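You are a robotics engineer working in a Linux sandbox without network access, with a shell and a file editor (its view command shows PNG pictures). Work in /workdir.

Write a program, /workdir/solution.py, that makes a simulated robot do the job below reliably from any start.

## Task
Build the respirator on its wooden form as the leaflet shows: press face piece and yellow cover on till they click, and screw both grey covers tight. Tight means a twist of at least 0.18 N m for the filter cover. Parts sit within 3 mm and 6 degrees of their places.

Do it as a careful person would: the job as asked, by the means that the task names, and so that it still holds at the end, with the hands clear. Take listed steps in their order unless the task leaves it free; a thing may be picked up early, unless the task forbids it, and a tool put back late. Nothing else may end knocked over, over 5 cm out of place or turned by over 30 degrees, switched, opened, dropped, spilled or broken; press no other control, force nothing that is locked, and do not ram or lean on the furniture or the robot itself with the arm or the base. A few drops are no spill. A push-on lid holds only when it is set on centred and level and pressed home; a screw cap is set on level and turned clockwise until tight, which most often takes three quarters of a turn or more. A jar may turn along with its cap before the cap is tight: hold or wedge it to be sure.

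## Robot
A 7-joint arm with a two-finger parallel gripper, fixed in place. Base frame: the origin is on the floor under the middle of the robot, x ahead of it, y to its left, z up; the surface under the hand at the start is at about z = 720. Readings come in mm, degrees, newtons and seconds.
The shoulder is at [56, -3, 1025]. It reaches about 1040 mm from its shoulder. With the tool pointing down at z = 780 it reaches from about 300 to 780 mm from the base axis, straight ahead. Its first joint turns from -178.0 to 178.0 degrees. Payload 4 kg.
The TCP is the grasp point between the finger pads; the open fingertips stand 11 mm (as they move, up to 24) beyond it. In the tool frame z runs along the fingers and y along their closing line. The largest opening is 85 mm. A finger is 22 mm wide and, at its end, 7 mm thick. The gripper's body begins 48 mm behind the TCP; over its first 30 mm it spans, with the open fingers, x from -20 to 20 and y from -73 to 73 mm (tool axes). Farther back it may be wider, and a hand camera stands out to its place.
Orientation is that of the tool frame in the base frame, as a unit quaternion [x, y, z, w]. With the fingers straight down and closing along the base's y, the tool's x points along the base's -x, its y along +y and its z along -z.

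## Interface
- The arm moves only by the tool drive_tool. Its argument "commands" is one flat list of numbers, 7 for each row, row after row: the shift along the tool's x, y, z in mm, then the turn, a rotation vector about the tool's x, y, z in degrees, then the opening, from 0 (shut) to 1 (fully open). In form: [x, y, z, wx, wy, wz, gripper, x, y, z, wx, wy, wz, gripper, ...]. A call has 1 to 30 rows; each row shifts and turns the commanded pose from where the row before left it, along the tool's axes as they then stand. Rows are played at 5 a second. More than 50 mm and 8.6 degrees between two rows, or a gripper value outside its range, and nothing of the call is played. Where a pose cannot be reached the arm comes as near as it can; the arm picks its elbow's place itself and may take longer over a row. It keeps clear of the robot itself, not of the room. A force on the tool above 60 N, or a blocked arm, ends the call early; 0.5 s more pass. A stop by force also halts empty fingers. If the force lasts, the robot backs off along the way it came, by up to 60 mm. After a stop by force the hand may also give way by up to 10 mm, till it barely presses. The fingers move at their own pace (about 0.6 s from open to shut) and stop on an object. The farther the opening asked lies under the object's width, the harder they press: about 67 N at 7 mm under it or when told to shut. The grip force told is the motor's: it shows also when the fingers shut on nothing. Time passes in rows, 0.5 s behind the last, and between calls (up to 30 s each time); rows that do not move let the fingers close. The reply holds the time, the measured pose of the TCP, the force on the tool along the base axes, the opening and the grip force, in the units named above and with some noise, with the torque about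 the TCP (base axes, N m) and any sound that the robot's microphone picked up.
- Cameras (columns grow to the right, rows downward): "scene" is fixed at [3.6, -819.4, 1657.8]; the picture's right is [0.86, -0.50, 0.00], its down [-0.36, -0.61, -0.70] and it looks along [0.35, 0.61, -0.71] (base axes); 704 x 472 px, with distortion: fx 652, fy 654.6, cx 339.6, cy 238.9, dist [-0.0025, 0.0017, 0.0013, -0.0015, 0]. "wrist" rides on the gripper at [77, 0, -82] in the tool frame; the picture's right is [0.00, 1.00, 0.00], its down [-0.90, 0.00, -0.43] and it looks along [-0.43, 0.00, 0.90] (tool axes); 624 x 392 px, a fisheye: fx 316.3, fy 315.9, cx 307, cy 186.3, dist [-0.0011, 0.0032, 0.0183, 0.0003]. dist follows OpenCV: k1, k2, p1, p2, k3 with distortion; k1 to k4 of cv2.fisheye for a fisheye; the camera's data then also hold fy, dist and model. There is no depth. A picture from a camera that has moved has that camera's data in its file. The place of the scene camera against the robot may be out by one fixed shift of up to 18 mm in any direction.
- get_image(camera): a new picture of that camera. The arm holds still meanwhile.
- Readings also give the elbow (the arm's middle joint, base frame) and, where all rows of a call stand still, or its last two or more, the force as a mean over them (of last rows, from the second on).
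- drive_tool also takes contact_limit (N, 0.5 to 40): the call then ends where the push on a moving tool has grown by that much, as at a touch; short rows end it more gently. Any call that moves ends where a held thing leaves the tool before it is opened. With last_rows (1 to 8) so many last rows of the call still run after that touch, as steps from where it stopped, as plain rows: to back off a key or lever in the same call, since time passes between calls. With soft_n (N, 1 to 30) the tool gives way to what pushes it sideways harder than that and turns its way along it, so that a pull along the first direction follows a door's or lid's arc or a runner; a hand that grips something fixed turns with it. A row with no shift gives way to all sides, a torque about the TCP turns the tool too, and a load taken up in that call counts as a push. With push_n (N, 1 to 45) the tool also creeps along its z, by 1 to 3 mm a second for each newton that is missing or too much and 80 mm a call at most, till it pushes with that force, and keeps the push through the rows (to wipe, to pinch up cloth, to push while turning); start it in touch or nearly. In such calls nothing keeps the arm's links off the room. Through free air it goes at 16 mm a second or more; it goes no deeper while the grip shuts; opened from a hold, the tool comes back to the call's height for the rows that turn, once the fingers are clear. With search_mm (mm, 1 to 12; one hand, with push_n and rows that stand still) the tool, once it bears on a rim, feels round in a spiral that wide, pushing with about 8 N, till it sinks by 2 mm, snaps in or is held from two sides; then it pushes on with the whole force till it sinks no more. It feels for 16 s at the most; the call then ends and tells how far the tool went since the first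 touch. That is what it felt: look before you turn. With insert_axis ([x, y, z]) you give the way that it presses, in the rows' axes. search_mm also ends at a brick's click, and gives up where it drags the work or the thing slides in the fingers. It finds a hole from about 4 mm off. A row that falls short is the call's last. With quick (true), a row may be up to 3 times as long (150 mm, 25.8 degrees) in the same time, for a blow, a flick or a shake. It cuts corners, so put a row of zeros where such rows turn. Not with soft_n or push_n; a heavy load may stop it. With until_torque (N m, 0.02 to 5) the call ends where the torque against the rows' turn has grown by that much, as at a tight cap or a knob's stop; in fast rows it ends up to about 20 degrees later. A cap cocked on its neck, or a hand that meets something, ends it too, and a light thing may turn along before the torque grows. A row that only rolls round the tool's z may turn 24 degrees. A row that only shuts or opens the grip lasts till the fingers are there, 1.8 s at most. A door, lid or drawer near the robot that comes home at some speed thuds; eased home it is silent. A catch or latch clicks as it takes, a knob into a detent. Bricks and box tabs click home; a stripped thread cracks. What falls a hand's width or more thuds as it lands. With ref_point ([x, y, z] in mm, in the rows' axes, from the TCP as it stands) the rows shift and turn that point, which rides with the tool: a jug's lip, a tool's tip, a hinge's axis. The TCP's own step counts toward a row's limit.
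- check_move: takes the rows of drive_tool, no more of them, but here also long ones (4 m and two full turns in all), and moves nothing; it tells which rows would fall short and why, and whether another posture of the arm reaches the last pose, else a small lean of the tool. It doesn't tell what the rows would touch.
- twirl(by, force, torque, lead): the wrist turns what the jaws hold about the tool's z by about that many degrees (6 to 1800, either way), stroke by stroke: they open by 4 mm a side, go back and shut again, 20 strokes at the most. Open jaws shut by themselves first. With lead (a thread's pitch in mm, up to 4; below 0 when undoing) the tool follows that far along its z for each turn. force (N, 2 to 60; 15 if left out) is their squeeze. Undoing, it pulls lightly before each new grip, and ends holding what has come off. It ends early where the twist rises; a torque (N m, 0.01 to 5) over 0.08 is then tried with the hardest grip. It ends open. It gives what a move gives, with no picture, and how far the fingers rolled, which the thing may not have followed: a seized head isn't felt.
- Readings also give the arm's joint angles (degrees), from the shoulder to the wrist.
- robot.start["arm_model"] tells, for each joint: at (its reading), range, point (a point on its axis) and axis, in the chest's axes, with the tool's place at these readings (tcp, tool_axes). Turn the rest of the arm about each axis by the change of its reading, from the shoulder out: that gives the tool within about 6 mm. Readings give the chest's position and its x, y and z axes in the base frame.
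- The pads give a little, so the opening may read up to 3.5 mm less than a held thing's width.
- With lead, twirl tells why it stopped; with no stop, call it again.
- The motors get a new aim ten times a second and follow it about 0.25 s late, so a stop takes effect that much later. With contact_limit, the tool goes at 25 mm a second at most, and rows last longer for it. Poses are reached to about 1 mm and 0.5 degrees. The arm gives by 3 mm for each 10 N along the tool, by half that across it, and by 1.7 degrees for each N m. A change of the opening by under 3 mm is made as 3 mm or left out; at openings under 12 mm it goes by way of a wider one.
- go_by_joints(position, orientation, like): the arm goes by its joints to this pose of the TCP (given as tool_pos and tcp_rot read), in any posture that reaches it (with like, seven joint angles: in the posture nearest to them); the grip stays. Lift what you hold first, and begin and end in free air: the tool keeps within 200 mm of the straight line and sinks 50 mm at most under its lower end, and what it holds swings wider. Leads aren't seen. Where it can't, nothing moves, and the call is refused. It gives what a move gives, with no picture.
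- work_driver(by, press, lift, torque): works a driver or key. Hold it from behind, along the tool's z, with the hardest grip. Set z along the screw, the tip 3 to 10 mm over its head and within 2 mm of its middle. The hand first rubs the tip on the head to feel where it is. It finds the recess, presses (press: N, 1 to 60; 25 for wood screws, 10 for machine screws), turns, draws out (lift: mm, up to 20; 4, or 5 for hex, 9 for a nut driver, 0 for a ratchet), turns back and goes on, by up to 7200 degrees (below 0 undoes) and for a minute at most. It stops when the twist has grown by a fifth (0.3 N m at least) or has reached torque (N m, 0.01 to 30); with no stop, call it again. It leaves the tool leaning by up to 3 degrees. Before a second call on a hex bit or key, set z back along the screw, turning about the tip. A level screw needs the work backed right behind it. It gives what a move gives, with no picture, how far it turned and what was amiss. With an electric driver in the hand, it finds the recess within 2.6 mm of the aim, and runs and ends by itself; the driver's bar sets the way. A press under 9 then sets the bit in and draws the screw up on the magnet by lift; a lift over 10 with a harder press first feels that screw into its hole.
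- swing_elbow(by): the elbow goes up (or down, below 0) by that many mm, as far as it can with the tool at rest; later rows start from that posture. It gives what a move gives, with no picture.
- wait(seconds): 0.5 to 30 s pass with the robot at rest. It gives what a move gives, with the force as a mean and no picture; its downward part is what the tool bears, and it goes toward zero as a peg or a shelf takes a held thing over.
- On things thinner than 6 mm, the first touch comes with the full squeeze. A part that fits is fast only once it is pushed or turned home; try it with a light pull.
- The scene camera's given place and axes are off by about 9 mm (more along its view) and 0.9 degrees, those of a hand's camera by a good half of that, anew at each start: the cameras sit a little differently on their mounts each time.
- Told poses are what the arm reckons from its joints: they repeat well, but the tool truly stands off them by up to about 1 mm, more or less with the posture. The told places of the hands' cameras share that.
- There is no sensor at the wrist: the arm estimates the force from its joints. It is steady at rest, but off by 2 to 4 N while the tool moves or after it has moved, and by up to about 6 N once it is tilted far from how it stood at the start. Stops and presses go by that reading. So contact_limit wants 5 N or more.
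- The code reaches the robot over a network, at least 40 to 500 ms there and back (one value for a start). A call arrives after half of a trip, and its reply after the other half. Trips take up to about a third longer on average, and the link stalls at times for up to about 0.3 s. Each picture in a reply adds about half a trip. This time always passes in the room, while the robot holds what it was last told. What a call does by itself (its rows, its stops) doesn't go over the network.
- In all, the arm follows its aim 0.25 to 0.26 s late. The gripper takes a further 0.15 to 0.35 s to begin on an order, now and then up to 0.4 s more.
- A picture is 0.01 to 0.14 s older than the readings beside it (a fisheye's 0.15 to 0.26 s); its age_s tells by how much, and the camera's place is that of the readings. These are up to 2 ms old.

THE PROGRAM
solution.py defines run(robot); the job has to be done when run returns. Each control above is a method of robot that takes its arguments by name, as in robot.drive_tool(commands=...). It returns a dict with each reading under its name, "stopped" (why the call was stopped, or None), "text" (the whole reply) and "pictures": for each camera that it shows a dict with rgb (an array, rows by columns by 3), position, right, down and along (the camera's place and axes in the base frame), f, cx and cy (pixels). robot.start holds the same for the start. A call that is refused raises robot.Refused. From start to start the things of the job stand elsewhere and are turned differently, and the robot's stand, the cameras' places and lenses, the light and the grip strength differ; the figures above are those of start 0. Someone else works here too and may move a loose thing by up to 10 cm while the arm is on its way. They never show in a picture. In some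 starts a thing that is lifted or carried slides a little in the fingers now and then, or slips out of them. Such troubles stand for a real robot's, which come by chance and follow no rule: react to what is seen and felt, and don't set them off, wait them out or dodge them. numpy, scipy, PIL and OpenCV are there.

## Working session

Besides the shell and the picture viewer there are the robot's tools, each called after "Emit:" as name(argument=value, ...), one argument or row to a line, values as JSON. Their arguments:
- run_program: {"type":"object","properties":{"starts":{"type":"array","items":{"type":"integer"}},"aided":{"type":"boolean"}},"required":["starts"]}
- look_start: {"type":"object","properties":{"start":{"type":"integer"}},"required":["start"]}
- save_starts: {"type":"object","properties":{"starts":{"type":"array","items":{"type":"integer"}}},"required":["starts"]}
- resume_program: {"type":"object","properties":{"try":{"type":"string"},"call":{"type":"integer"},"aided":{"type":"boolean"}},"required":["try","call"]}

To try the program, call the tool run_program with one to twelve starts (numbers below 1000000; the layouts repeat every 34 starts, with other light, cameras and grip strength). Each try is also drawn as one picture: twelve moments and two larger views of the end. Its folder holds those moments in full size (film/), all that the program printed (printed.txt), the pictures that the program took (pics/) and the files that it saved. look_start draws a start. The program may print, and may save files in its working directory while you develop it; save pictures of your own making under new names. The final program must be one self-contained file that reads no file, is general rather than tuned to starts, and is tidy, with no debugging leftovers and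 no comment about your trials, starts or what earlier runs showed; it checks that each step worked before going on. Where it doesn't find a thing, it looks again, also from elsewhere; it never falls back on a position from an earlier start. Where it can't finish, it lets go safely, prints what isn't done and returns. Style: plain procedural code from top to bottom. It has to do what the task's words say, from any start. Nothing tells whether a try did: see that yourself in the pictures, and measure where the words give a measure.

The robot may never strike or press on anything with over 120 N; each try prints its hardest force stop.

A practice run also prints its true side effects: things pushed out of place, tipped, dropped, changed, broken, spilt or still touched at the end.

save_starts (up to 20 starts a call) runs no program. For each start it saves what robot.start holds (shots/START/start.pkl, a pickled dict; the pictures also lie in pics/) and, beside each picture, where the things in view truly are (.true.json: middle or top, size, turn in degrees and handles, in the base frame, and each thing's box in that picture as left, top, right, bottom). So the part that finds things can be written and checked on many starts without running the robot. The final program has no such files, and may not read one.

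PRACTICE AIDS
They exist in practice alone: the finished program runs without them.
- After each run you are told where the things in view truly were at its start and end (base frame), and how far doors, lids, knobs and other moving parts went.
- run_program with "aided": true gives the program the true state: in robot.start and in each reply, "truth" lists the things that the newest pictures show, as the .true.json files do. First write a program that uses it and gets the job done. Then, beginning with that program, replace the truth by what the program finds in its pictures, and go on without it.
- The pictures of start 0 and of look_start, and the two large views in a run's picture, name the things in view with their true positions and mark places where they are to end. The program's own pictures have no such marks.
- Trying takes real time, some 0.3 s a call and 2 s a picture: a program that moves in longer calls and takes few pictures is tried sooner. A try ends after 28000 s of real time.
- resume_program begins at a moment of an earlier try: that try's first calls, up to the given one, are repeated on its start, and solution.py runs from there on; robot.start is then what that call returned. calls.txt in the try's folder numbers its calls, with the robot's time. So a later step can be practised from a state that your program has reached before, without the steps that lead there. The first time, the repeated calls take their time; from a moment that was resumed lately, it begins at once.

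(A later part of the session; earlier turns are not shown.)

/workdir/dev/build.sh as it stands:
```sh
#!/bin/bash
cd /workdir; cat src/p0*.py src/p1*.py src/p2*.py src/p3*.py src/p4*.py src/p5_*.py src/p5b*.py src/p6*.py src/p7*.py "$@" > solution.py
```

Emit:
resume_program(
  try="065_start23",
  call=218,
  aided=true,
)

```text
start 23: the program ran to its end; ended at 477 s after 77 calls; force stops 0; side effects: none; picture: runs/067_start23/film.png
truly, at the start (base frame, mm): valve disc middle [469.0, 285.0, 729.0], turned -135.0 degrees; valve disc middle [423.0, 622.0, 729.0], turned -143.0 degrees; valve disc middle [370.0, 575.0, 729.0], turned -145.0 degrees; pleated filter middle [699.0, 87.0, 731.0], turned 120.0 degrees; pleated filter middle [757.0, 274.0, 731.0], turned -47.0 degrees; respirator face piece middle [329.0, 445.0, 751.0], turned -28.0 degrees; filter cover middle [510.0, 175.0, 732.0], turned -180.0 degrees; filter cover middle [898.0, 281.0, 732.0], turned 166.0 degrees; outlet cover middle [720.0, 202.0, 731.0], turned 106.0 degrees; glove pack middle [841.0, 21.0, 739.0], turned 44.0 degrees
truly, at the end (base frame, mm): valve disc middle [579.0, 358.0, 788.0], turned -126.0 degrees; valve disc middle [572.0, 291.0, 788.0], turned 112.0 degrees; valve disc middle [640.0, 295.0, 788.0], turned -163.0 degrees; pleated filter middle [699.0, 87.0, 731.0], turned 120.0 degrees; pleated filter middle [757.0, 274.0, 731.0], turned -47.0 degrees; respirator face piece middle [607.0, 325.0, 764.0], turned -46.0 degrees; filter cover middle [510.0, 175.0, 732.0], turned -180.0 degrees; filter cover middle [898.0, 281.0, 732.0], turned 166.0 degrees; outlet cover middle [720.0, 202.0, 731.0], turned 106.0 degrees; respirator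 leaflet middle [748.0, 587.0, 853.0], turned -54.0 degrees; glove pack middle [841.0, 21.0, 739.0], turned 44.0 degrees
done
```

```bash
cd /workdir; dev/L runs/067_start23/log.txt 200 | head -70
```

```text
 376.3 EXAMINE valve disc 4 guess [218.9 341.7 724. ] got (([219.9, 340.7, 730.7]), 'tilt 0') truth ([220.0, 341.0, 729.0], 0)
 376.3 recover [valve disc] -> [219.9 340.7 720. 0. 0. 0. ]
 386.6 inspect [valve disc,0] -> [[579.2 358.4 781.8 44.9 -1.4 0.6],True]
 386.6 placed truth [579.0, 358.0, 788.0] 0 [779.0, 797.0]
 390.9 inspect [valve disc,1] -> [[639.6 295.2 781.7 45.2 -2.4 0.1],True]
 390.9 placed truth [640.0, 295.0, 788.0] 0 [779.0, 797.0]
 408.2 width valve disc 6.5 36.3
 425.4 touch valve disc -59.0
 428.5 set_down [-42.21] -> [ 327.6 380.5 720. -160.1 0. 0. ]
 439.2 width valve disc 6.5 35.8
 445.8 check_hold [{}] -> 0.29
 451.2 probe valve disc 0.29 -0.10 [-0.3 -0.4] [1.1, -1.3, 0.3]
 452.7 lower [valve disc,2] -> True
 460.4 inspect [valve disc,2] -> [[571.4 290.4 780.8 44.4 -0.8 0.5],True]
 460.4 placed truth [572.0, 291.0, 788.0] 0 [779.0, 797.0]
```

```bash
cd /workdir; dev/build.sh; python3 dev/lint.py; awk 'length>120' solution.py; wc -l solution.py; tail -22 solution.py; grep -n "pickle\|open(\|truth" solution.py; rm -rf src_v68; cp -r src src_v68
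```

```text
unused top ['run']
1599 solution.py
            return go_home()
    raise Unfinished("the parts do not stay in their places")


def run(robot):
    state.clear()
    state.update(robot=robot, opening=85.0, heard=[], popped=False, mount=np.zeros(6))
    state.update(leaflet=None, sockets={}, parts={}, built=[])
    note(robot.start)
    measure_arm(robot.start)
    adopt_pose()
    try:
        note_table(calibrate(find_form(robot.start)))
        take_stock()
        assemble()
        print("The respirator is built.")
    except (Unfinished, Setback, robot.Refused) as trouble:
        left = [kind for kind, _ in steps_left()]
        print(f"Stopped: {trouble}. Not put on: {', '.join(left) or 'nothing'}.")
        if state["parts"] and left:
            with suppress(robot.Refused):
                let_go(left[0])
502:def in_the_open(place):
515:    target = in_the_open(np.array([*(place - (axes @ CAMERA_AT)[:2]), height]))
1027:            if np.linalg.norm(in_the_open(point) - point) > 3:
1028:                check_free(move(in_the_open(point), *attitude, **options))
1173:            travel(in_the_open(state["aim"]), state["heading"], 0)
1269:    travel(in_the_open(above), heading, np.clip(lean, -25, 0), opening=opening)
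1282:    move(in_the_open(place), lean=0)
```

Emit:
run_program(
  starts=[25,26,27,28,29,30,31,32,33],
)

```text
start 25: the program ran to its end; ended at 625 s after 369 calls; force stops 0; side effects: none; picture: runs/068_start25/film.png
truly, at the start (base frame, mm): valve disc middle [384.0, 540.0, 729.0], turned -66.0 degrees; valve disc middle [598.0, 346.0, 729.0], turned -37.0 degrees; valve disc middle [367.0, 280.0, 729.0], turned 41.0 degrees; pleated filter middle [536.0, 241.0, 731.0], turned 65.0 degrees; pleated filter middle [446.0, 296.0, 731.0], turned -58.0 degrees; respirator face piece middle [215.0, 591.0, 751.0], turned 32.0 degrees; filter cover middle [601.0, 163.0, 732.0], turned 2.0 degrees; filter cover middle [631.0, 282.0, 732.0], turned -58.0 degrees; outlet cover middle [720.0, 262.0, 731.0], turned 60.0 degrees
truly, at the end (base frame, mm): valve disc middle [466.0, 396.0, 788.0], turned 44.0 degrees; pleated filter middle [534.0, 401.0, 794.0], turned 82.0 degrees; pleated filter middle [473.0, 464.0, 794.0], turned -51.0 degrees; respirator face piece middle [501.0, 431.0, 764.0], turned -45.0 degrees; filter cover middle [534.0, 402.0, 796.0], turned 22.0 degrees; filter cover middle [472.0, 464.0, 796.0], turned -48.0 degrees; outlet cover middle [466.0, 396.0, 790.0], turned 84.0 degrees; respirator leaflet middle [708.0, 585.0, 853.0], turned -46.0 degrees; glove pack middle [735.0, 127.0, 739.0], turned 44.0 degrees
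truly, parts that move: brown carton front bottom flap turns from 90 (shut) to 0 (open) degrees: 0 at the start, 0 to 0 on the way, 0 at the end; brown carton left bottom flap turns from 90 (shut) to 0 (open) degrees: 0 at the start, 0 to 0 on the way, 0 at the end; brown carton left top flap turns from 90 (shut) to 0 (open) degrees: 0 at the start, 0 to 0 on the way, 0 at the end; brown carton left wall turns from 90 (shut) to 0 (open) degrees: 2 at the start, 2 to 2 on the way, 2 at the end; brown carton front top flap turns from 90 (shut) to 0 (open) degrees: 0 at the start, 0 to 0 on the way, 0 at the end
Beginning again with the yellow cover: the yellow cover has moved in the fingers.
The respirator is built.

start 26: the program ran to its end; ended at 729 s after 340 calls; force stops 0; side effects: none; picture: runs/068_start26/film.png
truly, at the start (base frame, mm): valve disc middle [472.0, 482.0, 729.0], turned 172.0 degrees; valve disc middle [413.0, 331.0, 729.0], turned -129.0 degrees; valve disc middle [520.0, 509.0, 729.0], turned 19.0 degrees; pleated filter middle [751.0, 299.0, 731.0], turned 85.0 degrees; pleated filter middle [629.0, 205.0, 731.0], turned -154.0 degrees; respirator face piece middle [332.0, 408.0, 751.0], turned 144.0 degrees; filter cover middle [509.0, 195.0, 732.0], turned -102.0 degrees; filter cover middle [699.0, 400.0, 732.0], turned 66.0 degrees; outlet cover middle [763.0, 207.0, 731.0], turned 145.0 degrees
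truly, at the end (base frame, mm): valve disc middle [537.0, 325.0, 788.0], turned -130.0 degrees; pleated filter middle [605.0, 331.0, 794.0], turned 126.0 degrees; pleated filter middle [543.0, 393.0, 794.0], turned -119.0 degrees; respirator face piece middle [572.0, 360.0, 764.0], turned -45.0 degrees; filter cover middle [605.0, 331.0, 796.0], turned -90.0 degrees; filter cover middle [543.0, 393.0, 796.0], turned 68.0 degrees; outlet cover middle [537.0, 326.0, 790.0], turned 174.0 degrees; respirator leaflet middle [809.0, 516.0, 853.0], turned -42.0 degrees; glove pack middle [806.0, 57.0, 739.0], turned 44.0 degrees
truly, parts that move: brown carton left bottom flap turns from 90 (shut) to 0 (open) degrees: 0 at the start, 0 to 0 on the way, 0 at the end; brown carton left wall turns from 90 (shut) to 0 (open) degrees: 2 at the start, 2 to 2 on the way, 2 at the end
The respirator is built.

start 27: the program ran to its end; ended at 550 s after 299 calls; force stops 0; side effects: none; picture: runs/068_start27/film.png
truly, at the start (base frame, mm): valve disc middle [637.0, 315.0, 729.0], turned 84.0 degrees; valve disc middle [469.0, 526.0, 729.0], turned -28.0 degrees; valve disc middle [443.0, 395.0, 729.0], turned -109.0 degrees; pleated filter middle [574.0, 52.0, 731.0], turned 67.0 degrees; pleated filter middle [654.0, 164.0, 731.0], turned 102.0 degrees; respirator face piece middle [314.0, 253.0, 751.0], turned -36.0 degrees; filter cover middle [418.0, 150.0, 732.0], turned -129.0 degrees; filter cover middle [642.0, -3.0, 732.0], turned 111.0 degrees; outlet cover middle [757.0, 130.0, 731.0], turned -48.0 degrees; respirator leaflet middle [743.0, 416.0, 853.0], turned -41.0 degrees
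truly, at the end (base frame, mm): valve disc middle [501.0, 219.0, 788.0], turned -74.0 degrees; pleated filter middle [569.0, 225.0, 794.0], turned 105.0 degrees; pleated filter middle [507.0, 288.0, 794.0], turned 131.0 degrees; respirator face piece middle [536.0, 254.0, 764.0], turned -45.0 degrees; filter cover middle [508.0, 287.0, 796.0], turned -116.0 degrees; filter cover middle [570.0, 225.0, 796.0], turned 149.0 degrees; outlet cover middle [502.0, 219.0, 790.0], turned -14.0 degrees; respirator leaflet middle [743.0, 416.0, 853.0], turned -41.0 degrees; glove pack middle [771.0, -49.0, 739.0], turned 44.0 degrees
truly, parts that move: brown carton left top flap turns from 90 (shut) to 0 (open) degrees: 0 at the start, 0 to 0 on the way, 0 at the end; brown carton left wall turns from 90 (shut) to 0 (open) degrees: 2 at the start, 2 to 2 on the way, 2 at the end; brown carton front top flap turns from 90 (shut) to 0 (open) degrees: 0 at the start, 0 to 0 on the way, 0 at the end
The respirator is built.

start 28: the program ran to its end; ended at 534 s after 301 calls; force stops 0; side effects: none; picture: runs/068_start28/film.png
truly, at the start (base frame, mm): valve disc middle [132.0, 608.0, 729.0], turned -109.0 degrees; pleated filter middle [253.0, 290.0, 731.0], turned -149.0 degrees; pleated filter middle [551.0, 441.0, 731.0], turned 56.0 degrees; respirator face piece middle [40.0, 414.0, 751.0], turned -79.0 degrees; filter cover middle [392.0, 361.0, 732.0], turned -89.0 degrees; filter cover middle [407.0, 583.0, 732.0], turned 146.0 degrees; outlet cover middle [439.0, 480.0, 731.0], turned -140.0 degrees; glove pack middle [630.0, 460.0, 739.0], turned 89.0 degrees; thermometer box middle [730.0, 460.0, 740.0], turned 91.0 degrees
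truly, at the end (base frame, mm): valve disc middle [250.0, 460.0, 788.0], turned -100.0 degrees; pleated filter middle [206.0, 513.0, 794.0], turned -126.0 degrees; pleated filter middle [294.0, 512.0, 794.0], turned 103.0 degrees; respirator face piece middle [250.0, 509.0, 764.0], turned 0.0 degrees; filter cover middle [294.0, 512.0, 796.0], turned -53.0 degrees; filter cover middle [206.0, 512.0, 796.0], turned 180.0 degrees; outlet cover middle [250.0, 460.0, 790.0], turned -102.0 degrees; respirator leaflet middle [296.0, 775.0, 853.0], turned 0.0 degrees; glove pack middle [630.0, 460.0, 739.0], turned 89.0 degrees
truly, parts that move: brown carton left wall turns from 90 (shut) to 0 (open) degrees: 2 at the start, 2 to 2 on the way, 2 at the end; brown carton left top flap turns from 90 (shut) to 0 (open) degrees: 0 at the start, 0 to 0 on the way, 0 at the end; brown carton left bottom flap turns from 90 (shut) to 0 (open) degrees: 0 at the start, 0 to 0 on the way, 0 at the end; brown carton front top flap turns from 90 (shut) to 0 (open) degrees: 0 at the start, 0 to 0 on the way, 0 at the end; brown carton front bottom flap turns from 90 (shut) to 0 (open) degrees: 0 at the start, 0 to 0 on the way, 0 at the end
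The respirator is built.

start 29: the program ran to its end; ended at 743 s after 410 calls; force stops 0; side effects: none; picture: runs/068_start29/film.png
truly, at the start (base frame, mm): valve disc middle [259.0, 456.0, 729.0], turned -162.0 degrees; valve disc middle [504.0, 524.0, 729.0], turned 10.0 degrees; valve disc middle [663.0, 281.0, 729.0], turned -74.0 degrees; pleated filter middle [463.0, 63.0, 731.0], turned 166.0 degrees; pleated filter middle [590.0, 62.0, 731.0], turned -132.0 degrees; respirator face piece middle [316.0, 339.0, 751.0], turned -55.0 degrees; filter cover middle [677.0, 166.0, 732.0], turned -49.0 degrees; filter cover middle [704.0, 50.0, 732.0], turned 69.0 degrees; outlet cover middle [561.0, 442.0, 731.0], turned -177.0 degrees
truly, at the end (base frame, mm): valve disc middle [501.0, 220.0, 788.0], turned 177.0 degrees; pleated filter middle [570.0, 225.0, 794.0], turned -167.0 degrees; pleated filter middle [508.0, 288.0, 794.0], turned -94.0 degrees; respirator face piece middle [536.0, 254.0, 764.0], turned -45.0 degrees; filter cover middle [508.0, 287.0, 796.0], turned -27.0 degrees; filter cover middle [570.0, 225.0, 796.0], turned 101.0 degrees; outlet cover middle [502.0, 219.0, 790.0], turned -173.0 degrees; respirator leaflet middle [788.0, 442.0, 853.0], turned -43.0 degrees; glove pack middle [771.0, -49.0, 739.0], turned 44.0 degrees
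truly, parts that move: brown carton left top flap turns from 90 (shut) to 0 (open) degrees: 0 at the start, 0 to 0 on the way, 0 at the end; brown carton front top flap turns from 90 (shut) to 0 (open) degrees: 0 at the start, 0 to 0 on the way, 0 at the end
Beginning again with the valve disc: the valve disc slipped out of the fingers.
The respirator is built.

start 30: the program ran to its end; ended at 786 s after 418 calls; force stops 0; side effects: none; picture: runs/068_start30/film.png
truly, at the start (base frame, mm): valve disc middle [447.0, 483.0, 729.0], turned 68.0 degrees; valve disc middle [489.0, 455.0, 729.0], turned -25.0 degrees; valve disc middle [402.0, 516.0, 729.0], turned -101.0 degrees; pleated filter middle [714.0, 135.0, 731.0], turned -108.0 degrees; pleated filter middle [629.0, 45.0, 731.0], turned -8.0 degrees; respirator face piece middle [359.0, 246.0, 751.0], turned -28.0 degrees; filter cover middle [678.0, 230.0, 732.0], turned -45.0 degrees; filter cover middle [500.0, 175.0, 732.0], turned -27.0 degrees; outlet cover middle [626.0, 428.0, 731.0], turned 45.0 degrees
truly, at the end (base frame, mm): valve disc middle [502.0, 290.0, 788.0], turned -112.0 degrees; pleated filter middle [508.0, 359.0, 794.0], turned -64.0 degrees; pleated filter middle [569.0, 296.0, 794.0], turned 32.0 degrees; respirator face piece middle [536.0, 325.0, 764.0], turned -45.0 degrees; filter cover middle [570.0, 296.0, 796.0], turned -26.0 degrees; filter cover middle [508.0, 358.0, 796.0], turned -12.0 degrees; outlet cover middle [502.0, 290.0, 790.0], turned 44.0 degrees; respirator leaflet middle [778.0, 510.0, 853.0], turned -47.0 degrees; glove pack middle [771.0, 21.0, 739.0], turned 44.0 degrees
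truly, parts that move: brown carton left wall turns from 90 (shut) to 0 (open) degrees: 2 at the start, 2 to 2 on the way, 2 at the end; brown carton left bottom flap turns from 90 (shut) to 0 (open) degrees: 0 at the start, 0 to 0 on the way, 0 at the end; brown carton front bottom flap turns from 90 (shut) to 0 (open) degrees: 0 at the start, 0 to 0 on the way, 0 at the end
Beginning again with the valve disc: the held thing left the tool.
The respirator is built.

start 31: the program ran to its end; ended at 601 s after 328 calls; force stops 0; side effects: none; picture: runs/068_start31/film.png
truly, at the start (base frame, mm): valve disc middle [411.0, 345.0, 729.0], turned 105.0 degrees; valve disc middle [440.0, 631.0, 729.0], turned 174.0 degrees; valve disc middle [500.0, 403.0, 729.0], turned -41.0 degrees; pleated filter middle [714.0, 121.0, 731.0], turned -99.0 degrees; pleated filter middle [608.0, 52.0, 731.0], turned -101.0 degrees; respirator face piece middle [266.0, 378.0, 751.0], turned 55.0 degrees; filter cover middle [683.0, 211.0, 732.0], turned 122.0 degrees; filter cover middle [395.0, 110.0, 732.0], turned 142.0 degrees; outlet cover middle [541.0, -7.0, 731.0], turned 127.0 degrees
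truly, at the end (base frame, mm): valve disc middle [502.0, 220.0, 788.0], turned 158.0 degrees; pleated filter middle [569.0, 225.0, 794.0], turned -35.0 degrees; pleated filter middle [508.0, 288.0, 794.0], turned -55.0 degrees; respirator face piece middle [537.0, 254.0, 764.0], turned -46.0 degrees; filter cover middle [508.0, 287.0, 796.0], turned 155.0 degrees; filter cover middle [570.0, 224.0, 796.0], turned 158.0 degrees; outlet cover middle [502.0, 220.0, 790.0], turned 173.0 degrees; respirator leaflet middle [784.0, 391.0, 853.0], turned -44.0 degrees; glove pack middle [771.0, -49.0, 739.0], turned 44.0 degrees
truly, parts that move: brown carton left top flap turns from 90 (shut) to 0 (open) degrees: 0 at the start, 0 to 0 on the way, 0 at the end
The respirator is built.

start 32: the program ran to its end; ended at 616 s after 334 calls; force stops 0; side effects: none; picture: runs/068_start32/film.png
truly, at the start (base frame, mm): valve disc middle [579.0, 497.0, 729.0], turned -92.0 degrees; valve disc middle [507.0, 344.0, 729.0], turned 56.0 degrees; valve disc middle [474.0, 482.0, 729.0], turned -12.0 degrees; pleated filter middle [659.0, 91.0, 731.0], turned -130.0 degrees; pleated filter middle [767.0, 78.0, 731.0], turned -82.0 degrees; respirator face piece middle [420.0, 167.0, 751.0], turned -98.0 degrees; filter cover middle [606.0, -56.0, 732.0], turned -140.0 degrees; filter cover middle [730.0, 163.0, 732.0], turned -126.0 degrees; outlet cover middle [529.0, 32.0, 731.0], turned -22.0 degrees
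truly, at the end (base frame, mm): valve disc middle [537.0, 184.0, 788.0], turned -59.0 degrees; pleated filter middle [544.0, 252.0, 794.0], turned -54.0 degrees; pleated filter middle [605.0, 189.0, 794.0], turned -25.0 degrees; respirator face piece middle [572.0, 218.0, 764.0], turned -45.0 degrees; filter cover middle [605.0, 189.0, 796.0], turned -99.0 degrees; filter cover middle [543.0, 252.0, 796.0], turned -102.0 degrees; outlet cover middle [537.0, 184.0, 790.0], turned 19.0 degrees; respirator leaflet middle [807.0, 321.0, 853.0], turned -49.0 degrees; glove pack middle [806.0, -85.0, 739.0], turned 44.0 degrees
truly, parts that move: brown carton left top flap turns from 90 (shut) to 0 (open) degrees: 0 at the start, 0 to 0 on the way, 0 at the end; brown carton left wall turns from 90 (shut) to 0 (open) degrees: 2 at the start, 2 to 2 on the way, 2 at the end; brown carton front top flap turns from 90 (shut) to 0 (open) degrees: 0 at the start, 0 to 0 on the way, 0 at the end; brown carton left bottom flap turns from 90 (shut) to 0 (open) degrees: 0 at the start, 0 to 0 on the way, 0 at the end
The respirator is built.

start 33: the program ran to its end; ended at 619 s after 321 calls; force stops 0; side effects: none; picture: runs/068_start33/film.png
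truly, at the start (base frame, mm): valve disc middle [628.0, 324.0, 729.0], turned 138.0 degrees; valve disc middle [581.0, 386.0, 729.0], turned 30.0 degrees; valve disc middle [382.0, 386.0, 729.0], turned 115.0 degrees; pleated filter middle [725.0, 175.0, 731.0], turned 11.0 degrees; pleated filter middle [854.0, 120.0, 731.0], turned 154.0 degrees; respirator face piece middle [500.0, 67.0, 751.0], turned -137.0 degrees; filter cover middle [591.0, -41.0, 732.0], turned -17.0 degrees; filter cover middle [692.0, 1.0, 732.0], turned -134.0 degrees; outlet cover middle [794.0, 45.0, 731.0], turned 150.0 degrees; respirator leaflet middle [716.0, 457.0, 853.0], turned -47.0 degrees
truly, at the end (base frame, mm): valve disc middle [537.0, 184.0, 788.0], turned 112.0 degrees; pleated filter middle [544.0, 252.0, 794.0], turned 41.0 degrees; pleated filter middle [605.0, 189.0, 794.0], turned -91.0 degrees; respirator face piece middle [572.0, 218.0, 764.0], turned -46.0 degrees; filter cover middle [605.0, 189.0, 796.0], turned 26.0 degrees; filter cover middle [543.0, 252.0, 796.0], turned -96.0 degrees; outlet cover middle [537.0, 184.0, 790.0], turned -179.0 degrees; respirator leaflet middle [716.0, 457.0, 853.0], turned -47.0 degrees; glove pack middle [806.0, -85.0, 739.0], turned 44.0 degrees
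truly, parts that move: brown carton left top flap turns from 90 (shut) to 0 (open) degrees: 0 at the start, 0 to 0 on the way, 0 at the end; brown carton left wall turns from 90 (shut) to 0 (open) degrees: 2 at the start, 2 to 2 on the way, 2 at the end; brown carton front top flap turns from 90 (shut) to 0 (open) degrees: 0 at the start, 0 to 0 on the way, 0 at the end; brown carton left bottom flap turns from 90 (shut) to 0 (open) degrees: 0 at the start, 0 to 0 on the way, 0 at the end
The respirator is built.
```

View /workdir/runs/068_start29/film.png

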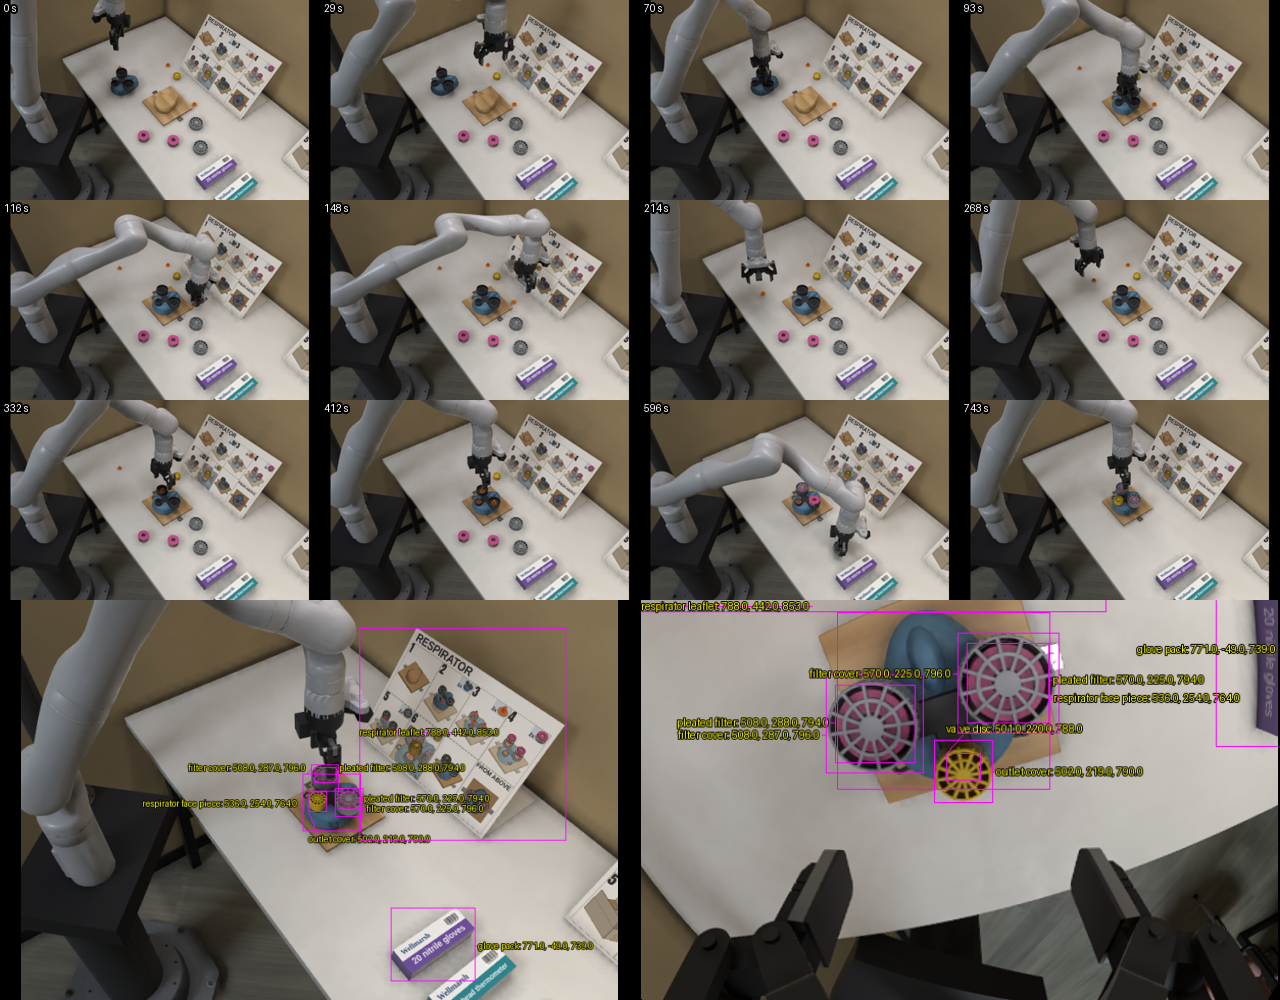

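Emit:
run_program(
  starts=[54,55,56,58,59,60,61,62,63,64,65,66],
)

```text
start 54: the program ran to its end; ended at 676 s after 392 calls; force stops 0; side effects: none; picture: runs/069_start54/film.png
truly, at the start (base frame, mm): valve disc middle [522.0, 451.0, 729.0], turned -148.0 degrees; valve disc middle [368.0, 434.0, 729.0], turned 145.0 degrees; valve disc middle [385.0, 540.0, 729.0], turned -85.0 degrees; pleated filter middle [601.0, -48.0, 731.0], turned 159.0 degrees; pleated filter middle [448.0, 81.0, 731.0], turned 150.0 degrees; respirator face piece middle [293.0, 305.0, 751.0], turned -95.0 degrees; filter cover middle [628.0, 151.0, 732.0], turned 174.0 degrees; filter cover middle [518.0, 32.0, 732.0], turned 61.0 degrees; outlet cover middle [404.0, 157.0, 731.0], turned -1.0 degrees; glove pack middle [771.0, -49.0, 739.0], turned 44.0 degrees
truly, at the end (base frame, mm): valve disc middle [503.0, 219.0, 788.0], turned -99.0 degrees; pleated filter middle [571.0, 225.0, 794.0], turned -149.0 degrees; pleated filter middle [508.0, 287.0, 794.0], turned -132.0 degrees; respirator face piece middle [537.0, 254.0, 764.0], turned -44.0 degrees; filter cover middle [507.0, 287.0, 796.0], turned -114.0 degrees; filter cover middle [570.0, 225.0, 796.0], turned 100.0 degrees; outlet cover middle [502.0, 219.0, 790.0], turned 19.0 degrees; respirator leaflet middle [719.0, 474.0, 853.0], turned -48.0 degrees; glove pack middle [771.0, -49.0, 739.0], turned 44.0 degrees
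Beginning again with the filter: the held thing left the tool.
Beginning again with the grey cover: the held thing left the tool.
The respirator is built.

start 55: the program ran to its end; ended at 571 s after 327 calls; force stops 0; side effects: none; picture: runs/069_start55/film.png
truly, at the start (base frame, mm): valve disc middle [561.0, 444.0, 729.0], turned 160.0 degrees; valve disc middle [555.0, 143.0, 729.0], turned 125.0 degrees; valve disc middle [465.0, 226.0, 729.0], turned -135.0 degrees; pleated filter middle [754.0, 276.0, 731.0], turned 144.0 degrees; pleated filter middle [448.0, 135.0, 731.0], turned 73.0 degrees; respirator face piece middle [315.0, 538.0, 751.0], turned 97.0 degrees; filter cover middle [588.0, 74.0, 732.0], turned -159.0 degrees; filter cover middle [760.0, 165.0, 732.0], turned -42.0 degrees; outlet cover middle [642.0, -7.0, 731.0], turned 44.0 degrees
truly, at the end (base frame, mm): valve disc middle [538.0, 254.0, 788.0], turned 163.0 degrees; pleated filter middle [543.0, 322.0, 794.0], turned 178.0 degrees; pleated filter middle [605.0, 261.0, 794.0], turned 100.0 degrees; respirator face piece middle [572.0, 289.0, 764.0], turned -44.0 degrees; filter cover middle [543.0, 322.0, 796.0], turned -135.0 degrees; filter cover middle [606.0, 261.0, 796.0], turned -17.0 degrees; outlet cover middle [538.0, 254.0, 790.0], turned 91.0 degrees; respirator leaflet middle [799.0, 470.0, 853.0], turned -40.0 degrees; glove pack middle [806.0, -14.0, 739.0], turned 44.0 degrees
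truly, parts that move: brown carton left top flap turns from 90 (shut) to 0 (open) degrees: 0 at the start, 0 to 0 on the way, 0 at the end; brown carton left bottom flap turns from 90 (shut) to 0 (open) degrees: 0 at the start, 0 to 0 on the way, 0 at the end; brown carton front bottom flap turns from 90 (shut) to 0 (open) degrees: 0 at the start, 0 to 0 on the way, 0 at the end
The respirator is built.

start 56: the program ran to its end; ended at 664 s after 378 calls; force stops 0; side effects: none; picture: runs/069_start56/film.png
truly, at the start (base frame, mm): valve disc middle [414.0, 432.0, 729.0], turned 54.0 degrees; valve disc middle [623.0, 342.0, 729.0], turned 19.0 degrees; valve disc middle [443.0, 382.0, 729.0], turned 10.0 degrees; pleated filter middle [469.0, 102.0, 731.0], turned 35.0 degrees; pleated filter middle [623.0, -45.0, 731.0], turned -141.0 degrees; respirator face piece middle [319.0, 272.0, 751.0], turned 104.0 degrees; filter cover middle [744.0, 117.0, 732.0], turned -121.0 degrees; filter cover middle [682.0, 274.0, 732.0], turned 158.0 degrees; outlet cover middle [574.0, 98.0, 731.0], turned -63.0 degrees; respirator leaflet middle [685.0, 505.0, 853.0], turned -46.0 degrees
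truly, at the end (base frame, mm): valve disc middle [503.0, 219.0, 788.0], turned 50.0 degrees; pleated filter middle [508.0, 287.0, 794.0], turned 66.0 degrees; pleated filter middle [571.0, 225.0, 794.0], turned -92.0 degrees; respirator face piece middle [537.0, 254.0, 764.0], turned -45.0 degrees; filter cover middle [570.0, 225.0, 796.0], turned -99.0 degrees; filter cover middle [508.0, 287.0, 796.0], turned 170.0 degrees; outlet cover middle [502.0, 219.0, 790.0], turned -29.0 degrees; respirator leaflet middle [685.0, 505.0, 853.0], turned -46.0 degrees; glove pack middle [771.0, -49.0, 739.0], turned 44.0 degrees
truly, parts that move: brown carton left top flap turns from 90 (shut) to 0 (open) degrees: 0 at the start, 0 to 0 on the way, 0 at the end; brown carton front top flap turns from 90 (shut) to 0 (open) degrees: 0 at the start, 0 to 0 on the way, 0 at the end
Beginning again with the face piece: the held thing left the tool.
The respirator is built.

start 58: the program ran to its end; ended at 671 s after 356 calls; force stops 0; side effects: none; picture: runs/069_start58/film.png
truly, at the start (base frame, mm): valve disc middle [388.0, 327.0, 729.0], turned 175.0 degrees; valve disc middle [393.0, 684.0, 729.0], turned 69.0 degrees; valve disc middle [416.0, 538.0, 729.0], turned 6.0 degrees; pleated filter middle [369.0, 247.0, 731.0], turned 63.0 degrees; pleated filter middle [556.0, 90.0, 731.0], turned 159.0 degrees; respirator face piece middle [301.0, 434.0, 751.0], turned -158.0 degrees; filter cover middle [600.0, 167.0, 732.0], turned 47.0 degrees; filter cover middle [732.0, 201.0, 732.0], turned -73.0 degrees; outlet cover middle [490.0, 455.0, 731.0], turned -50.0 degrees; respirator leaflet middle [702.0, 555.0, 853.0], turned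 -41.0 degrees
truly, at the end (base frame, mm): valve disc middle [502.0, 290.0, 788.0], turned 59.0 degrees; pleated filter middle [508.0, 358.0, 794.0], turned 69.0 degrees; pleated filter middle [569.0, 296.0, 794.0], turned -167.0 degrees; respirator face piece middle [537.0, 324.0, 764.0], turned -45.0 degrees; filter cover middle [508.0, 358.0, 796.0], turned 103.0 degrees; filter cover middle [570.0, 295.0, 796.0], turned -52.0 degrees; outlet cover middle [502.0, 290.0, 790.0], turned -111.0 degrees; respirator leaflet middle [702.0, 555.0, 853.0], turned -41.0 degrees; glove pack middle [771.0, 21.0, 739.0], turned 44.0 degrees
Beginning again with the face piece: the face piece has moved in the fingers.
The respirator is built.

start 59: the program ran to its end; ended at 589 s after 298 calls; force stops 0; side effects: none; picture: runs/069_start59/film.png
truly, at the start (base frame, mm): valve disc middle [384.0, 540.0, 729.0], turned -66.0 degrees; valve disc middle [598.0, 346.0, 729.0], turned -37.0 degrees; valve disc middle [367.0, 280.0, 729.0], turned 41.0 degrees; pleated filter middle [536.0, 241.0, 731.0], turned 65.0 degrees; pleated filter middle [446.0, 296.0, 731.0], turned -58.0 degrees; respirator face piece middle [215.0, 591.0, 751.0], turned 32.0 degrees; filter cover middle [601.0, 163.0, 732.0], turned 2.0 degrees; filter cover middle [631.0, 282.0, 732.0], turned -58.0 degrees; outlet cover middle [720.0, 262.0, 731.0], turned 60.0 degrees
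truly, at the end (base frame, mm): valve disc middle [467.0, 397.0, 788.0], turned 44.0 degrees; pleated filter middle [535.0, 402.0, 794.0], turned 82.0 degrees; pleated filter middle [473.0, 465.0, 794.0], turned -52.0 degrees; respirator face piece middle [501.0, 431.0, 764.0], turned -45.0 degrees; filter cover middle [534.0, 401.0, 796.0], turned 23.0 degrees; filter cover middle [473.0, 464.0, 796.0], turned -48.0 degrees; outlet cover middle [466.0, 396.0, 790.0], turned 83.0 degrees; respirator leaflet middle [708.0, 585.0, 853.0], turned -46.0 degrees; glove pack middle [735.0, 127.0, 739.0], turned 44.0 degrees
truly, parts that move: brown carton left bottom flap turns from 90 (shut) to 0 (open) degrees: 0 at the start, 0 to 0 on the way, 0 at the end; brown carton left top flap turns from 90 (shut) to 0 (open) degrees: 0 at the start, 0 to 0 on the way, 0 at the end; brown carton left wall turns from 90 (shut) to 0 (open) degrees: 2 at the start, 2 to 2 on the way, 2 at the end; brown carton front top flap turns from 90 (shut) to 0 (open) degrees: 0 at the start, 0 to 0 on the way, 0 at the end
The respirator is built.

start 60: the program ran to its end; ended at 616 s after 368 calls; force stops 0; side effects: none; picture: runs/069_start60/film.png
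truly, at the start (base frame, mm): valve disc middle [472.0, 482.0, 729.0], turned 172.0 degrees; valve disc middle [413.0, 331.0, 729.0], turned -129.0 degrees; valve disc middle [520.0, 509.0, 729.0], turned 19.0 degrees; pleated filter middle [751.0, 299.0, 731.0], turned 85.0 degrees; pleated filter middle [629.0, 205.0, 731.0], turned -154.0 degrees; respirator face piece middle [332.0, 408.0, 751.0], turned 144.0 degrees; filter cover middle [509.0, 195.0, 732.0], turned -102.0 degrees; filter cover middle [699.0, 400.0, 732.0], turned 66.0 degrees; outlet cover middle [763.0, 207.0, 731.0], turned 145.0 degrees
truly, at the end (base frame, mm): valve disc middle [537.0, 325.0, 788.0], turned -129.0 degrees; pleated filter middle [604.0, 330.0, 794.0], turned 106.0 degrees; pleated filter middle [544.0, 394.0, 794.0], turned -129.0 degrees; respirator face piece middle [572.0, 360.0, 764.0], turned -45.0 degrees; filter cover middle [605.0, 331.0, 796.0], turned -91.0 degrees; filter cover middle [543.0, 393.0, 796.0], turned 68.0 degrees; outlet cover middle [537.0, 326.0, 790.0], turned 173.0 degrees; respirator leaflet middle [809.0, 516.0, 853.0], turned -42.0 degrees; glove pack middle [806.0, 57.0, 739.0], turned 44.0 degrees
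truly, parts that move: brown carton left wall turns from 90 (shut) to 0 (open) degrees: 2 at the start, 2 to 2 on the way, 2 at the end; brown carton left bottom flap turns from 90 (shut) to 0 (open) degrees: 0 at the start, 0 to 0 on the way, 0 at the end; brown carton front bottom flap turns from 90 (shut) to 0 (open) degrees: 0 at the start, 0 to 0 on the way, 0 at the end; brown carton left top flap turns from 90 (shut) to 0 (open) degrees: 0 at the start, 0 to 0 on the way, 0 at the end; brown carton front top flap turns from 90 (shut) to 0 (open) degrees: 0 at the start, 0 to 0 on the way, 0 at the end
The respirator is built.

start 61: the program ran to its end; ended at 600 s after 313 calls; force stops 0; side effects: none; picture: runs/069_start61/film.png
truly, at the start (base frame, mm): valve disc middle [637.0, 315.0, 729.0], turned 84.0 degrees; valve disc middle [469.0, 526.0, 729.0], turned -28.0 degrees; valve disc middle [443.0, 395.0, 729.0], turned -109.0 degrees; pleated filter middle [574.0, 52.0, 731.0], turned 67.0 degrees; pleated filter middle [654.0, 164.0, 731.0], turned 102.0 degrees; respirator face piece middle [314.0, 253.0, 751.0], turned -36.0 degrees; filter cover middle [418.0, 150.0, 732.0], turned -129.0 degrees; filter cover middle [642.0, -3.0, 732.0], turned 111.0 degrees; outlet cover middle [757.0, 130.0, 731.0], turned -48.0 degrees
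truly, at the end (base frame, mm): valve disc middle [501.0, 220.0, 788.0], turned -33.0 degrees; pleated filter middle [570.0, 225.0, 794.0], turned 105.0 degrees; pleated filter middle [508.0, 288.0, 794.0], turned 141.0 degrees; respirator face piece middle [536.0, 254.0, 764.0], turned -46.0 degrees; filter cover middle [508.0, 288.0, 796.0], turned -116.0 degrees; filter cover middle [570.0, 225.0, 796.0], turned 148.0 degrees; outlet cover middle [502.0, 220.0, 790.0], turned -15.0 degrees; respirator leaflet middle [743.0, 416.0, 853.0], turned -41.0 degrees; glove pack middle [771.0, -49.0, 739.0], turned 44.0 degrees
The respirator is built.

start 62: the program ran to its end; ended at 591 s after 356 calls; force stops 0; side effects: none; picture: runs/069_start62/film.png
truly, at the start (base frame, mm): valve disc middle [132.0, 608.0, 729.0], turned -109.0 degrees; valve disc middle [34.0, 610.0, 729.0], turned -98.0 degrees; valve disc middle [17.0, 533.0, 729.0], turned -164.0 degrees; pleated filter middle [253.0, 290.0, 731.0], turned -149.0 degrees; pleated filter middle [551.0, 441.0, 731.0], turned 56.0 degrees; respirator face piece middle [40.0, 414.0, 751.0], turned -79.0 degrees; filter cover middle [392.0, 361.0, 732.0], turned -89.0 degrees; filter cover middle [407.0, 583.0, 732.0], turned 146.0 degrees; outlet cover middle [439.0, 480.0, 731.0], turned -140.0 degrees; glove pack middle [630.0, 460.0, 739.0], turned 89.0 degrees; thermometer box middle [730.0, 460.0, 740.0], turned 91.0 degrees
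truly, at the end (base frame, mm): valve disc middle [251.0, 460.0, 788.0], turned -100.0 degrees; pleated filter middle [206.0, 513.0, 794.0], turned -125.0 degrees; pleated filter middle [294.0, 512.0, 794.0], turned 104.0 degrees; respirator face piece middle [250.0, 509.0, 764.0], turned 0.0 degrees; filter cover middle [294.0, 512.0, 796.0], turned -53.0 degrees; filter cover middle [206.0, 512.0, 796.0], turned 164.0 degrees; outlet cover middle [250.0, 460.0, 790.0], turned -102.0 degrees; respirator leaflet middle [296.0, 775.0, 853.0], turned 0.0 degrees; glove pack middle [630.0, 460.0, 739.0], turned 89.0 degrees
truly, parts that move: brown carton left wall turns from 90 (shut) to 0 (open) degrees: 2 at the start, 2 to 2 on the way, 2 at the end; brown carton left top flap turns from 90 (shut) to 0 (open) degrees: 0 at the start, 0 to 0 on the way, 0 at the end; brown carton left bottom flap turns from 90 (shut) to 0 (open) degrees: 0 at the start, 0 to 0 on the way, 0 at the end; brown carton front top flap turns from 90 (shut) to 0 (open) degrees: 0 at the start, 0 to 0 on the way, 0 at the end; brown carton front bottom flap turns from 90 (shut) to 0 (open) degrees: 0 at the start, 0 to 0 on the way, 0 at the end
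Beginning again with the valve disc: the valve disc has moved in the fingers.
The respirator is built.

start 63: the program ran to its end; ended at 654 s after 382 calls; force stops 0; side effects: none; picture: runs/069_start63/film.png
truly, at the start (base frame, mm): valve disc middle [259.0, 456.0, 729.0], turned -162.0 degrees; valve disc middle [504.0, 523.0, 729.0], turned 10.0 degrees; valve disc middle [663.0, 281.0, 729.0], turned -74.0 degrees; pleated filter middle [463.0, 63.0, 731.0], turned 166.0 degrees; pleated filter middle [590.0, 62.0, 731.0], turned -132.0 degrees; respirator face piece middle [316.0, 339.0, 751.0], turned -55.0 degrees; filter cover middle [677.0, 166.0, 732.0], turned -49.0 degrees; filter cover middle [704.0, 49.0, 732.0], turned 69.0 degrees; outlet cover middle [561.0, 442.0, 731.0], turned -177.0 degrees
truly, at the end (base frame, mm): valve disc middle [502.0, 220.0, 788.0], turned 177.0 degrees; pleated filter middle [569.0, 224.0, 794.0], turned -158.0 degrees; pleated filter middle [508.0, 287.0, 794.0], turned -94.0 degrees; respirator face piece middle [537.0, 254.0, 764.0], turned -45.0 degrees; filter cover middle [508.0, 287.0, 796.0], turned -29.0 degrees; filter cover middle [570.0, 225.0, 796.0], turned 101.0 degrees; outlet cover middle [502.0, 219.0, 790.0], turned -173.0 degrees; respirator leaflet middle [788.0, 442.0, 853.0], turned -43.0 degrees; glove pack middle [771.0, -49.0, 739.0], turned 44.0 degrees
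Beginning again with the grey cover: the grey cover has moved in the fingers.
The respirator is built.

start 64: the program ran to its end; ended at 626 s after 311 calls; force stops 0; side effects: none; picture: runs/069_start64/film.png
truly, at the start (base frame, mm): valve disc middle [447.0, 483.0, 729.0], turned 68.0 degrees; valve disc middle [489.0, 455.0, 729.0], turned -25.0 degrees; valve disc middle [402.0, 516.0, 729.0], turned -101.0 degrees; pleated filter middle [714.0, 135.0, 731.0], turned -108.0 degrees; pleated filter middle [629.0, 45.0, 731.0], turned -8.0 degrees; respirator face piece middle [359.0, 246.0, 751.0], turned -28.0 degrees; filter cover middle [678.0, 230.0, 732.0], turned -45.0 degrees; filter cover middle [500.0, 175.0, 732.0], turned -27.0 degrees; outlet cover middle [626.0, 428.0, 731.0], turned 45.0 degrees
truly, at the end (base frame, mm): valve disc middle [502.0, 290.0, 788.0], turned -112.0 degrees; pleated filter middle [508.0, 358.0, 794.0], turned -65.0 degrees; pleated filter middle [570.0, 296.0, 794.0], turned 32.0 degrees; respirator face piece middle [536.0, 325.0, 764.0], turned -45.0 degrees; filter cover middle [570.0, 295.0, 796.0], turned -28.0 degrees; filter cover middle [508.0, 358.0, 796.0], turned -12.0 degrees; outlet cover middle [502.0, 290.0, 790.0], turned 133.0 degrees; respirator leaflet middle [778.0, 510.0, 853.0], turned -47.0 degrees; glove pack middle [771.0, 21.0, 739.0], turned 44.0 degrees
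truly, parts that move: brown carton left top flap turns from 90 (shut) to 0 (open) degrees: 0 at the start, 0 to 0 on the way, 0 at the end; brown carton left wall turns from 90 (shut) to 0 (open) degrees: 2 at the start, 2 to 2 on the way, 2 at the end; brown carton left bottom flap turns from 90 (shut) to 0 (open) degrees: 0 at the start, 0 to 0 on the way, 0 at the end; brown carton front top flap turns from 90 (shut) to 0 (open) degrees: 0 at the start, 0 to 0 on the way, 0 at the end; brown carton front bottom flap turns from 90 (shut) to 0 (open) degrees: 0 at the start, 0 to 0 on the way, 0 at the end
The respirator is built.

start 65: the program ran to its end; ended at 544 s after 315 calls; force stops 0; side effects: none; picture: runs/069_start65/film.png
truly, at the start (base frame, mm): valve disc middle [411.0, 345.0, 729.0], turned 105.0 degrees; valve disc middle [439.0, 631.0, 729.0], turned 174.0 degrees; valve disc middle [500.0, 404.0, 729.0], turned -40.0 degrees; pleated filter middle [714.0, 121.0, 731.0], turned -99.0 degrees; pleated filter middle [608.0, 52.0, 731.0], turned -101.0 degrees; respirator face piece middle [266.0, 378.0, 751.0], turned 55.0 degrees; filter cover middle [682.0, 211.0, 732.0], turned 122.0 degrees; filter cover middle [395.0, 110.0, 732.0], turned 142.0 degrees; outlet cover middle [541.0, -7.0, 731.0], turned 127.0 degrees; glove pack middle [771.0, -49.0, 739.0], turned 44.0 degrees
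truly, at the end (base frame, mm): valve disc middle [502.0, 220.0, 788.0], turned 157.0 degrees; pleated filter middle [569.0, 225.0, 794.0], turned -45.0 degrees; pleated filter middle [508.0, 287.0, 794.0], turned -62.0 degrees; respirator face piece middle [536.0, 254.0, 764.0], turned -46.0 degrees; filter cover middle [508.0, 288.0, 796.0], turned 154.0 degrees; filter cover middle [570.0, 225.0, 796.0], turned 158.0 degrees; outlet cover middle [502.0, 220.0, 790.0], turned 173.0 degrees; respirator leaflet middle [784.0, 391.0, 853.0], turned -44.0 degrees; glove pack middle [771.0, -49.0, 739.0], turned 44.0 degrees
The respirator is built.

start 66: the program ran to its end; ended at 610 s after 343 calls; force stops 0; side effects: none; picture: runs/069_start66/film.png
truly, at the start (base frame, mm): valve disc middle [579.0, 497.0, 729.0], turned -92.0 degrees; valve disc middle [507.0, 344.0, 729.0], turned 56.0 degrees; valve disc middle [474.0, 482.0, 729.0], turned -12.0 degrees; pleated filter middle [659.0, 91.0, 731.0], turned -130.0 degrees; pleated filter middle [767.0, 78.0, 731.0], turned -82.0 degrees; respirator face piece middle [420.0, 167.0, 751.0], turned -98.0 degrees; filter cover middle [606.0, -56.0, 732.0], turned -140.0 degrees; filter cover middle [730.0, 163.0, 732.0], turned -126.0 degrees; outlet cover middle [529.0, 32.0, 731.0], turned -22.0 degrees; respirator leaflet middle [807.0, 321.0, 853.0], turned -49.0 degrees; glove pack middle [806.0, -85.0, 739.0], turned 44.0 degrees
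truly, at the end (base frame, mm): valve disc middle [538.0, 183.0, 788.0], turned -17.0 degrees; pleated filter middle [543.0, 252.0, 794.0], turned -54.0 degrees; pleated filter middle [606.0, 191.0, 794.0], turned -24.0 degrees; respirator face piece middle [572.0, 218.0, 764.0], turned -45.0 degrees; filter cover middle [605.0, 190.0, 796.0], turned -102.0 degrees; filter cover middle [543.0, 252.0, 796.0], turned -101.0 degrees; outlet cover middle [538.0, 184.0, 790.0], turned 18.0 degrees; respirator leaflet middle [807.0, 321.0, 853.0], turned -49.0 degrees; glove pack middle [806.0, -85.0, 739.0], turned 44.0 degrees
truly, parts that move: brown carton left top flap turns from 90 (shut) to 0 (open) degrees: 0 at the start, 0 to 0 on the way, 0 at the end; brown carton left wall turns from 90 (shut) to 0 (open) degrees: 2 at the start, 2 to 2 on the way, 2 at the end
The respirator is built.
```

```bash
cd /workdir; ls runs/069_start54/pics | head -6; ls runs/069_start54/film; python3 - <<'E'
import glob,cv2,numpy as np
runs=sorted(glob.glob('runs/068_*'))+sorted(glob.glob('runs/069_*'))
ends,valves=[],[]
for r in runs:
    im=cv2.imread(r+'/film.png'); e=cv2.resize(im[600:1000,640:1280],(256,160),interpolation=cv2.INTER_AREA)
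    cv2.putText(e,r.split('start')[1],(4,152),0,0.6,(0,255,0),2); ends.append(e)
    best=None
    for f in sorted(glob.glob(r+'/pics/*wrist.png')):
        p=cv2.imread(f); h=cv2.cvtColor(p,cv2.COLOR_BGR2HSV)
        o=((h[...,0]>3)&(h[...,0]<17)&(h[...,1]>150)&(h[...,2]>50)).astype(np.uint8)
        dark=(h[...,2]<75).astype(np.uint8)
        n,l,st,c=cv2.connectedComponentsWithStats(cv2.morphologyEx(o,cv2.MORPH_CLOSE,np.ones((3,3))))
        k=0;a=0
        for i in range(1,n):
            if 250<st[i,4]<3000:
                m=(l==i).astype(np.uint8); ring=cv2.dilate(m,np.ones((13,13)))-cv2.dilate(m,np.ones((5,5)))
                if (ring*dark).sum()>0.55*ring.sum(): k+=1;a+=st[i,4]
        if best is None or (min(k,3),a)>best[0]: best=((min(k,3),a),p)
    v=cv2.resize(best[1],(256,160),interpolation=cv2.INTER_AREA); cv2.putText(v,r.split('start')[1],(4,152),0,0.6,(0,255,0),2); valves.append(v)
for name,t in (('ends',ends),('valves',valves)):
    t=t+[np.zeros_like(t[0])]*(-len(t)%5)
    cv2.imwrite('dev/%s.png'%name,np.vstack([np.hstack(t[i:i+5]) for i in range(0,len(t),5)]))
E
cmp solution.py runs/069_start66/solution.py && echo same; grep -n "#" solution.py
```

```text
000_scene.json
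000_scene.png
000_wrist.json
000_wrist.png
004_wrist.json
004_wrist.png
00_0s.png
01_29s.png
02_62s.png
03_89s.png
04_112s.png
05_140s.png
06_184s.png
07_231s.png
08_291s.png
09_364s.png
10_541s.png
11_676s.png
same
25:# The steps of the leaflet: a part, and the cup (0, 1) or the outlet (2) where it goes.
29:# The parts that only lie in their places, and those that snap on, with the height at which they can be pressed.
33:# Round edges of each part: ahead, left, radius, height, and the half that the camera sees.
49:# How each part looks from above at a height: colour, weight, and patches (ahead, left, inner and outer radius).
62:# The round parts as stacks of tubes (inner and outer radius, lower and upper end), with the height
63:# of their middle, their colour, and how well their edges must match a picture.
72:# The bare form and the face piece on it as columns: ahead, left, top over the table, radius.
79:# Opening to come with, height of the fingertips over the foot, width held, opening to let go.
85:# Heights of each part's foot over the table: at the rim of its place, set on, home, and the highest that is in.
91:# By how much a light part in the fingers looks out of place against the dark face piece, in the tool frame.
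97:# Hue range and least saturation of each colour, against the white of the table.
135:# ---------------------------------------------------------------- the arm
200:        shift = np.round((start + way * done - reached) @ poses[-2], 1)  # the arm takes whole tenths of a mm
259:# ---------------------------------------------------------------- pictures
376:# ---------------------------------------------------------------- fitting outlines to edges
481:# ---------------------------------------------------------------- getting to know the table
611:# ---------------------------------------------------------------- finding parts
743:# ---------------------------------------------------------------- finding how a fallen part lies
827:    if kind == "valve disc" and axis[2] > 0.95 and abs(gap - 16) < 4:  # a level disc in the air stands on its stem
943:# ---------------------------------------------------------------- taking parts
1201:# ---------------------------------------------------------------- setting a fallen part up again
1316:# ---------------------------------------------------------------- building
```

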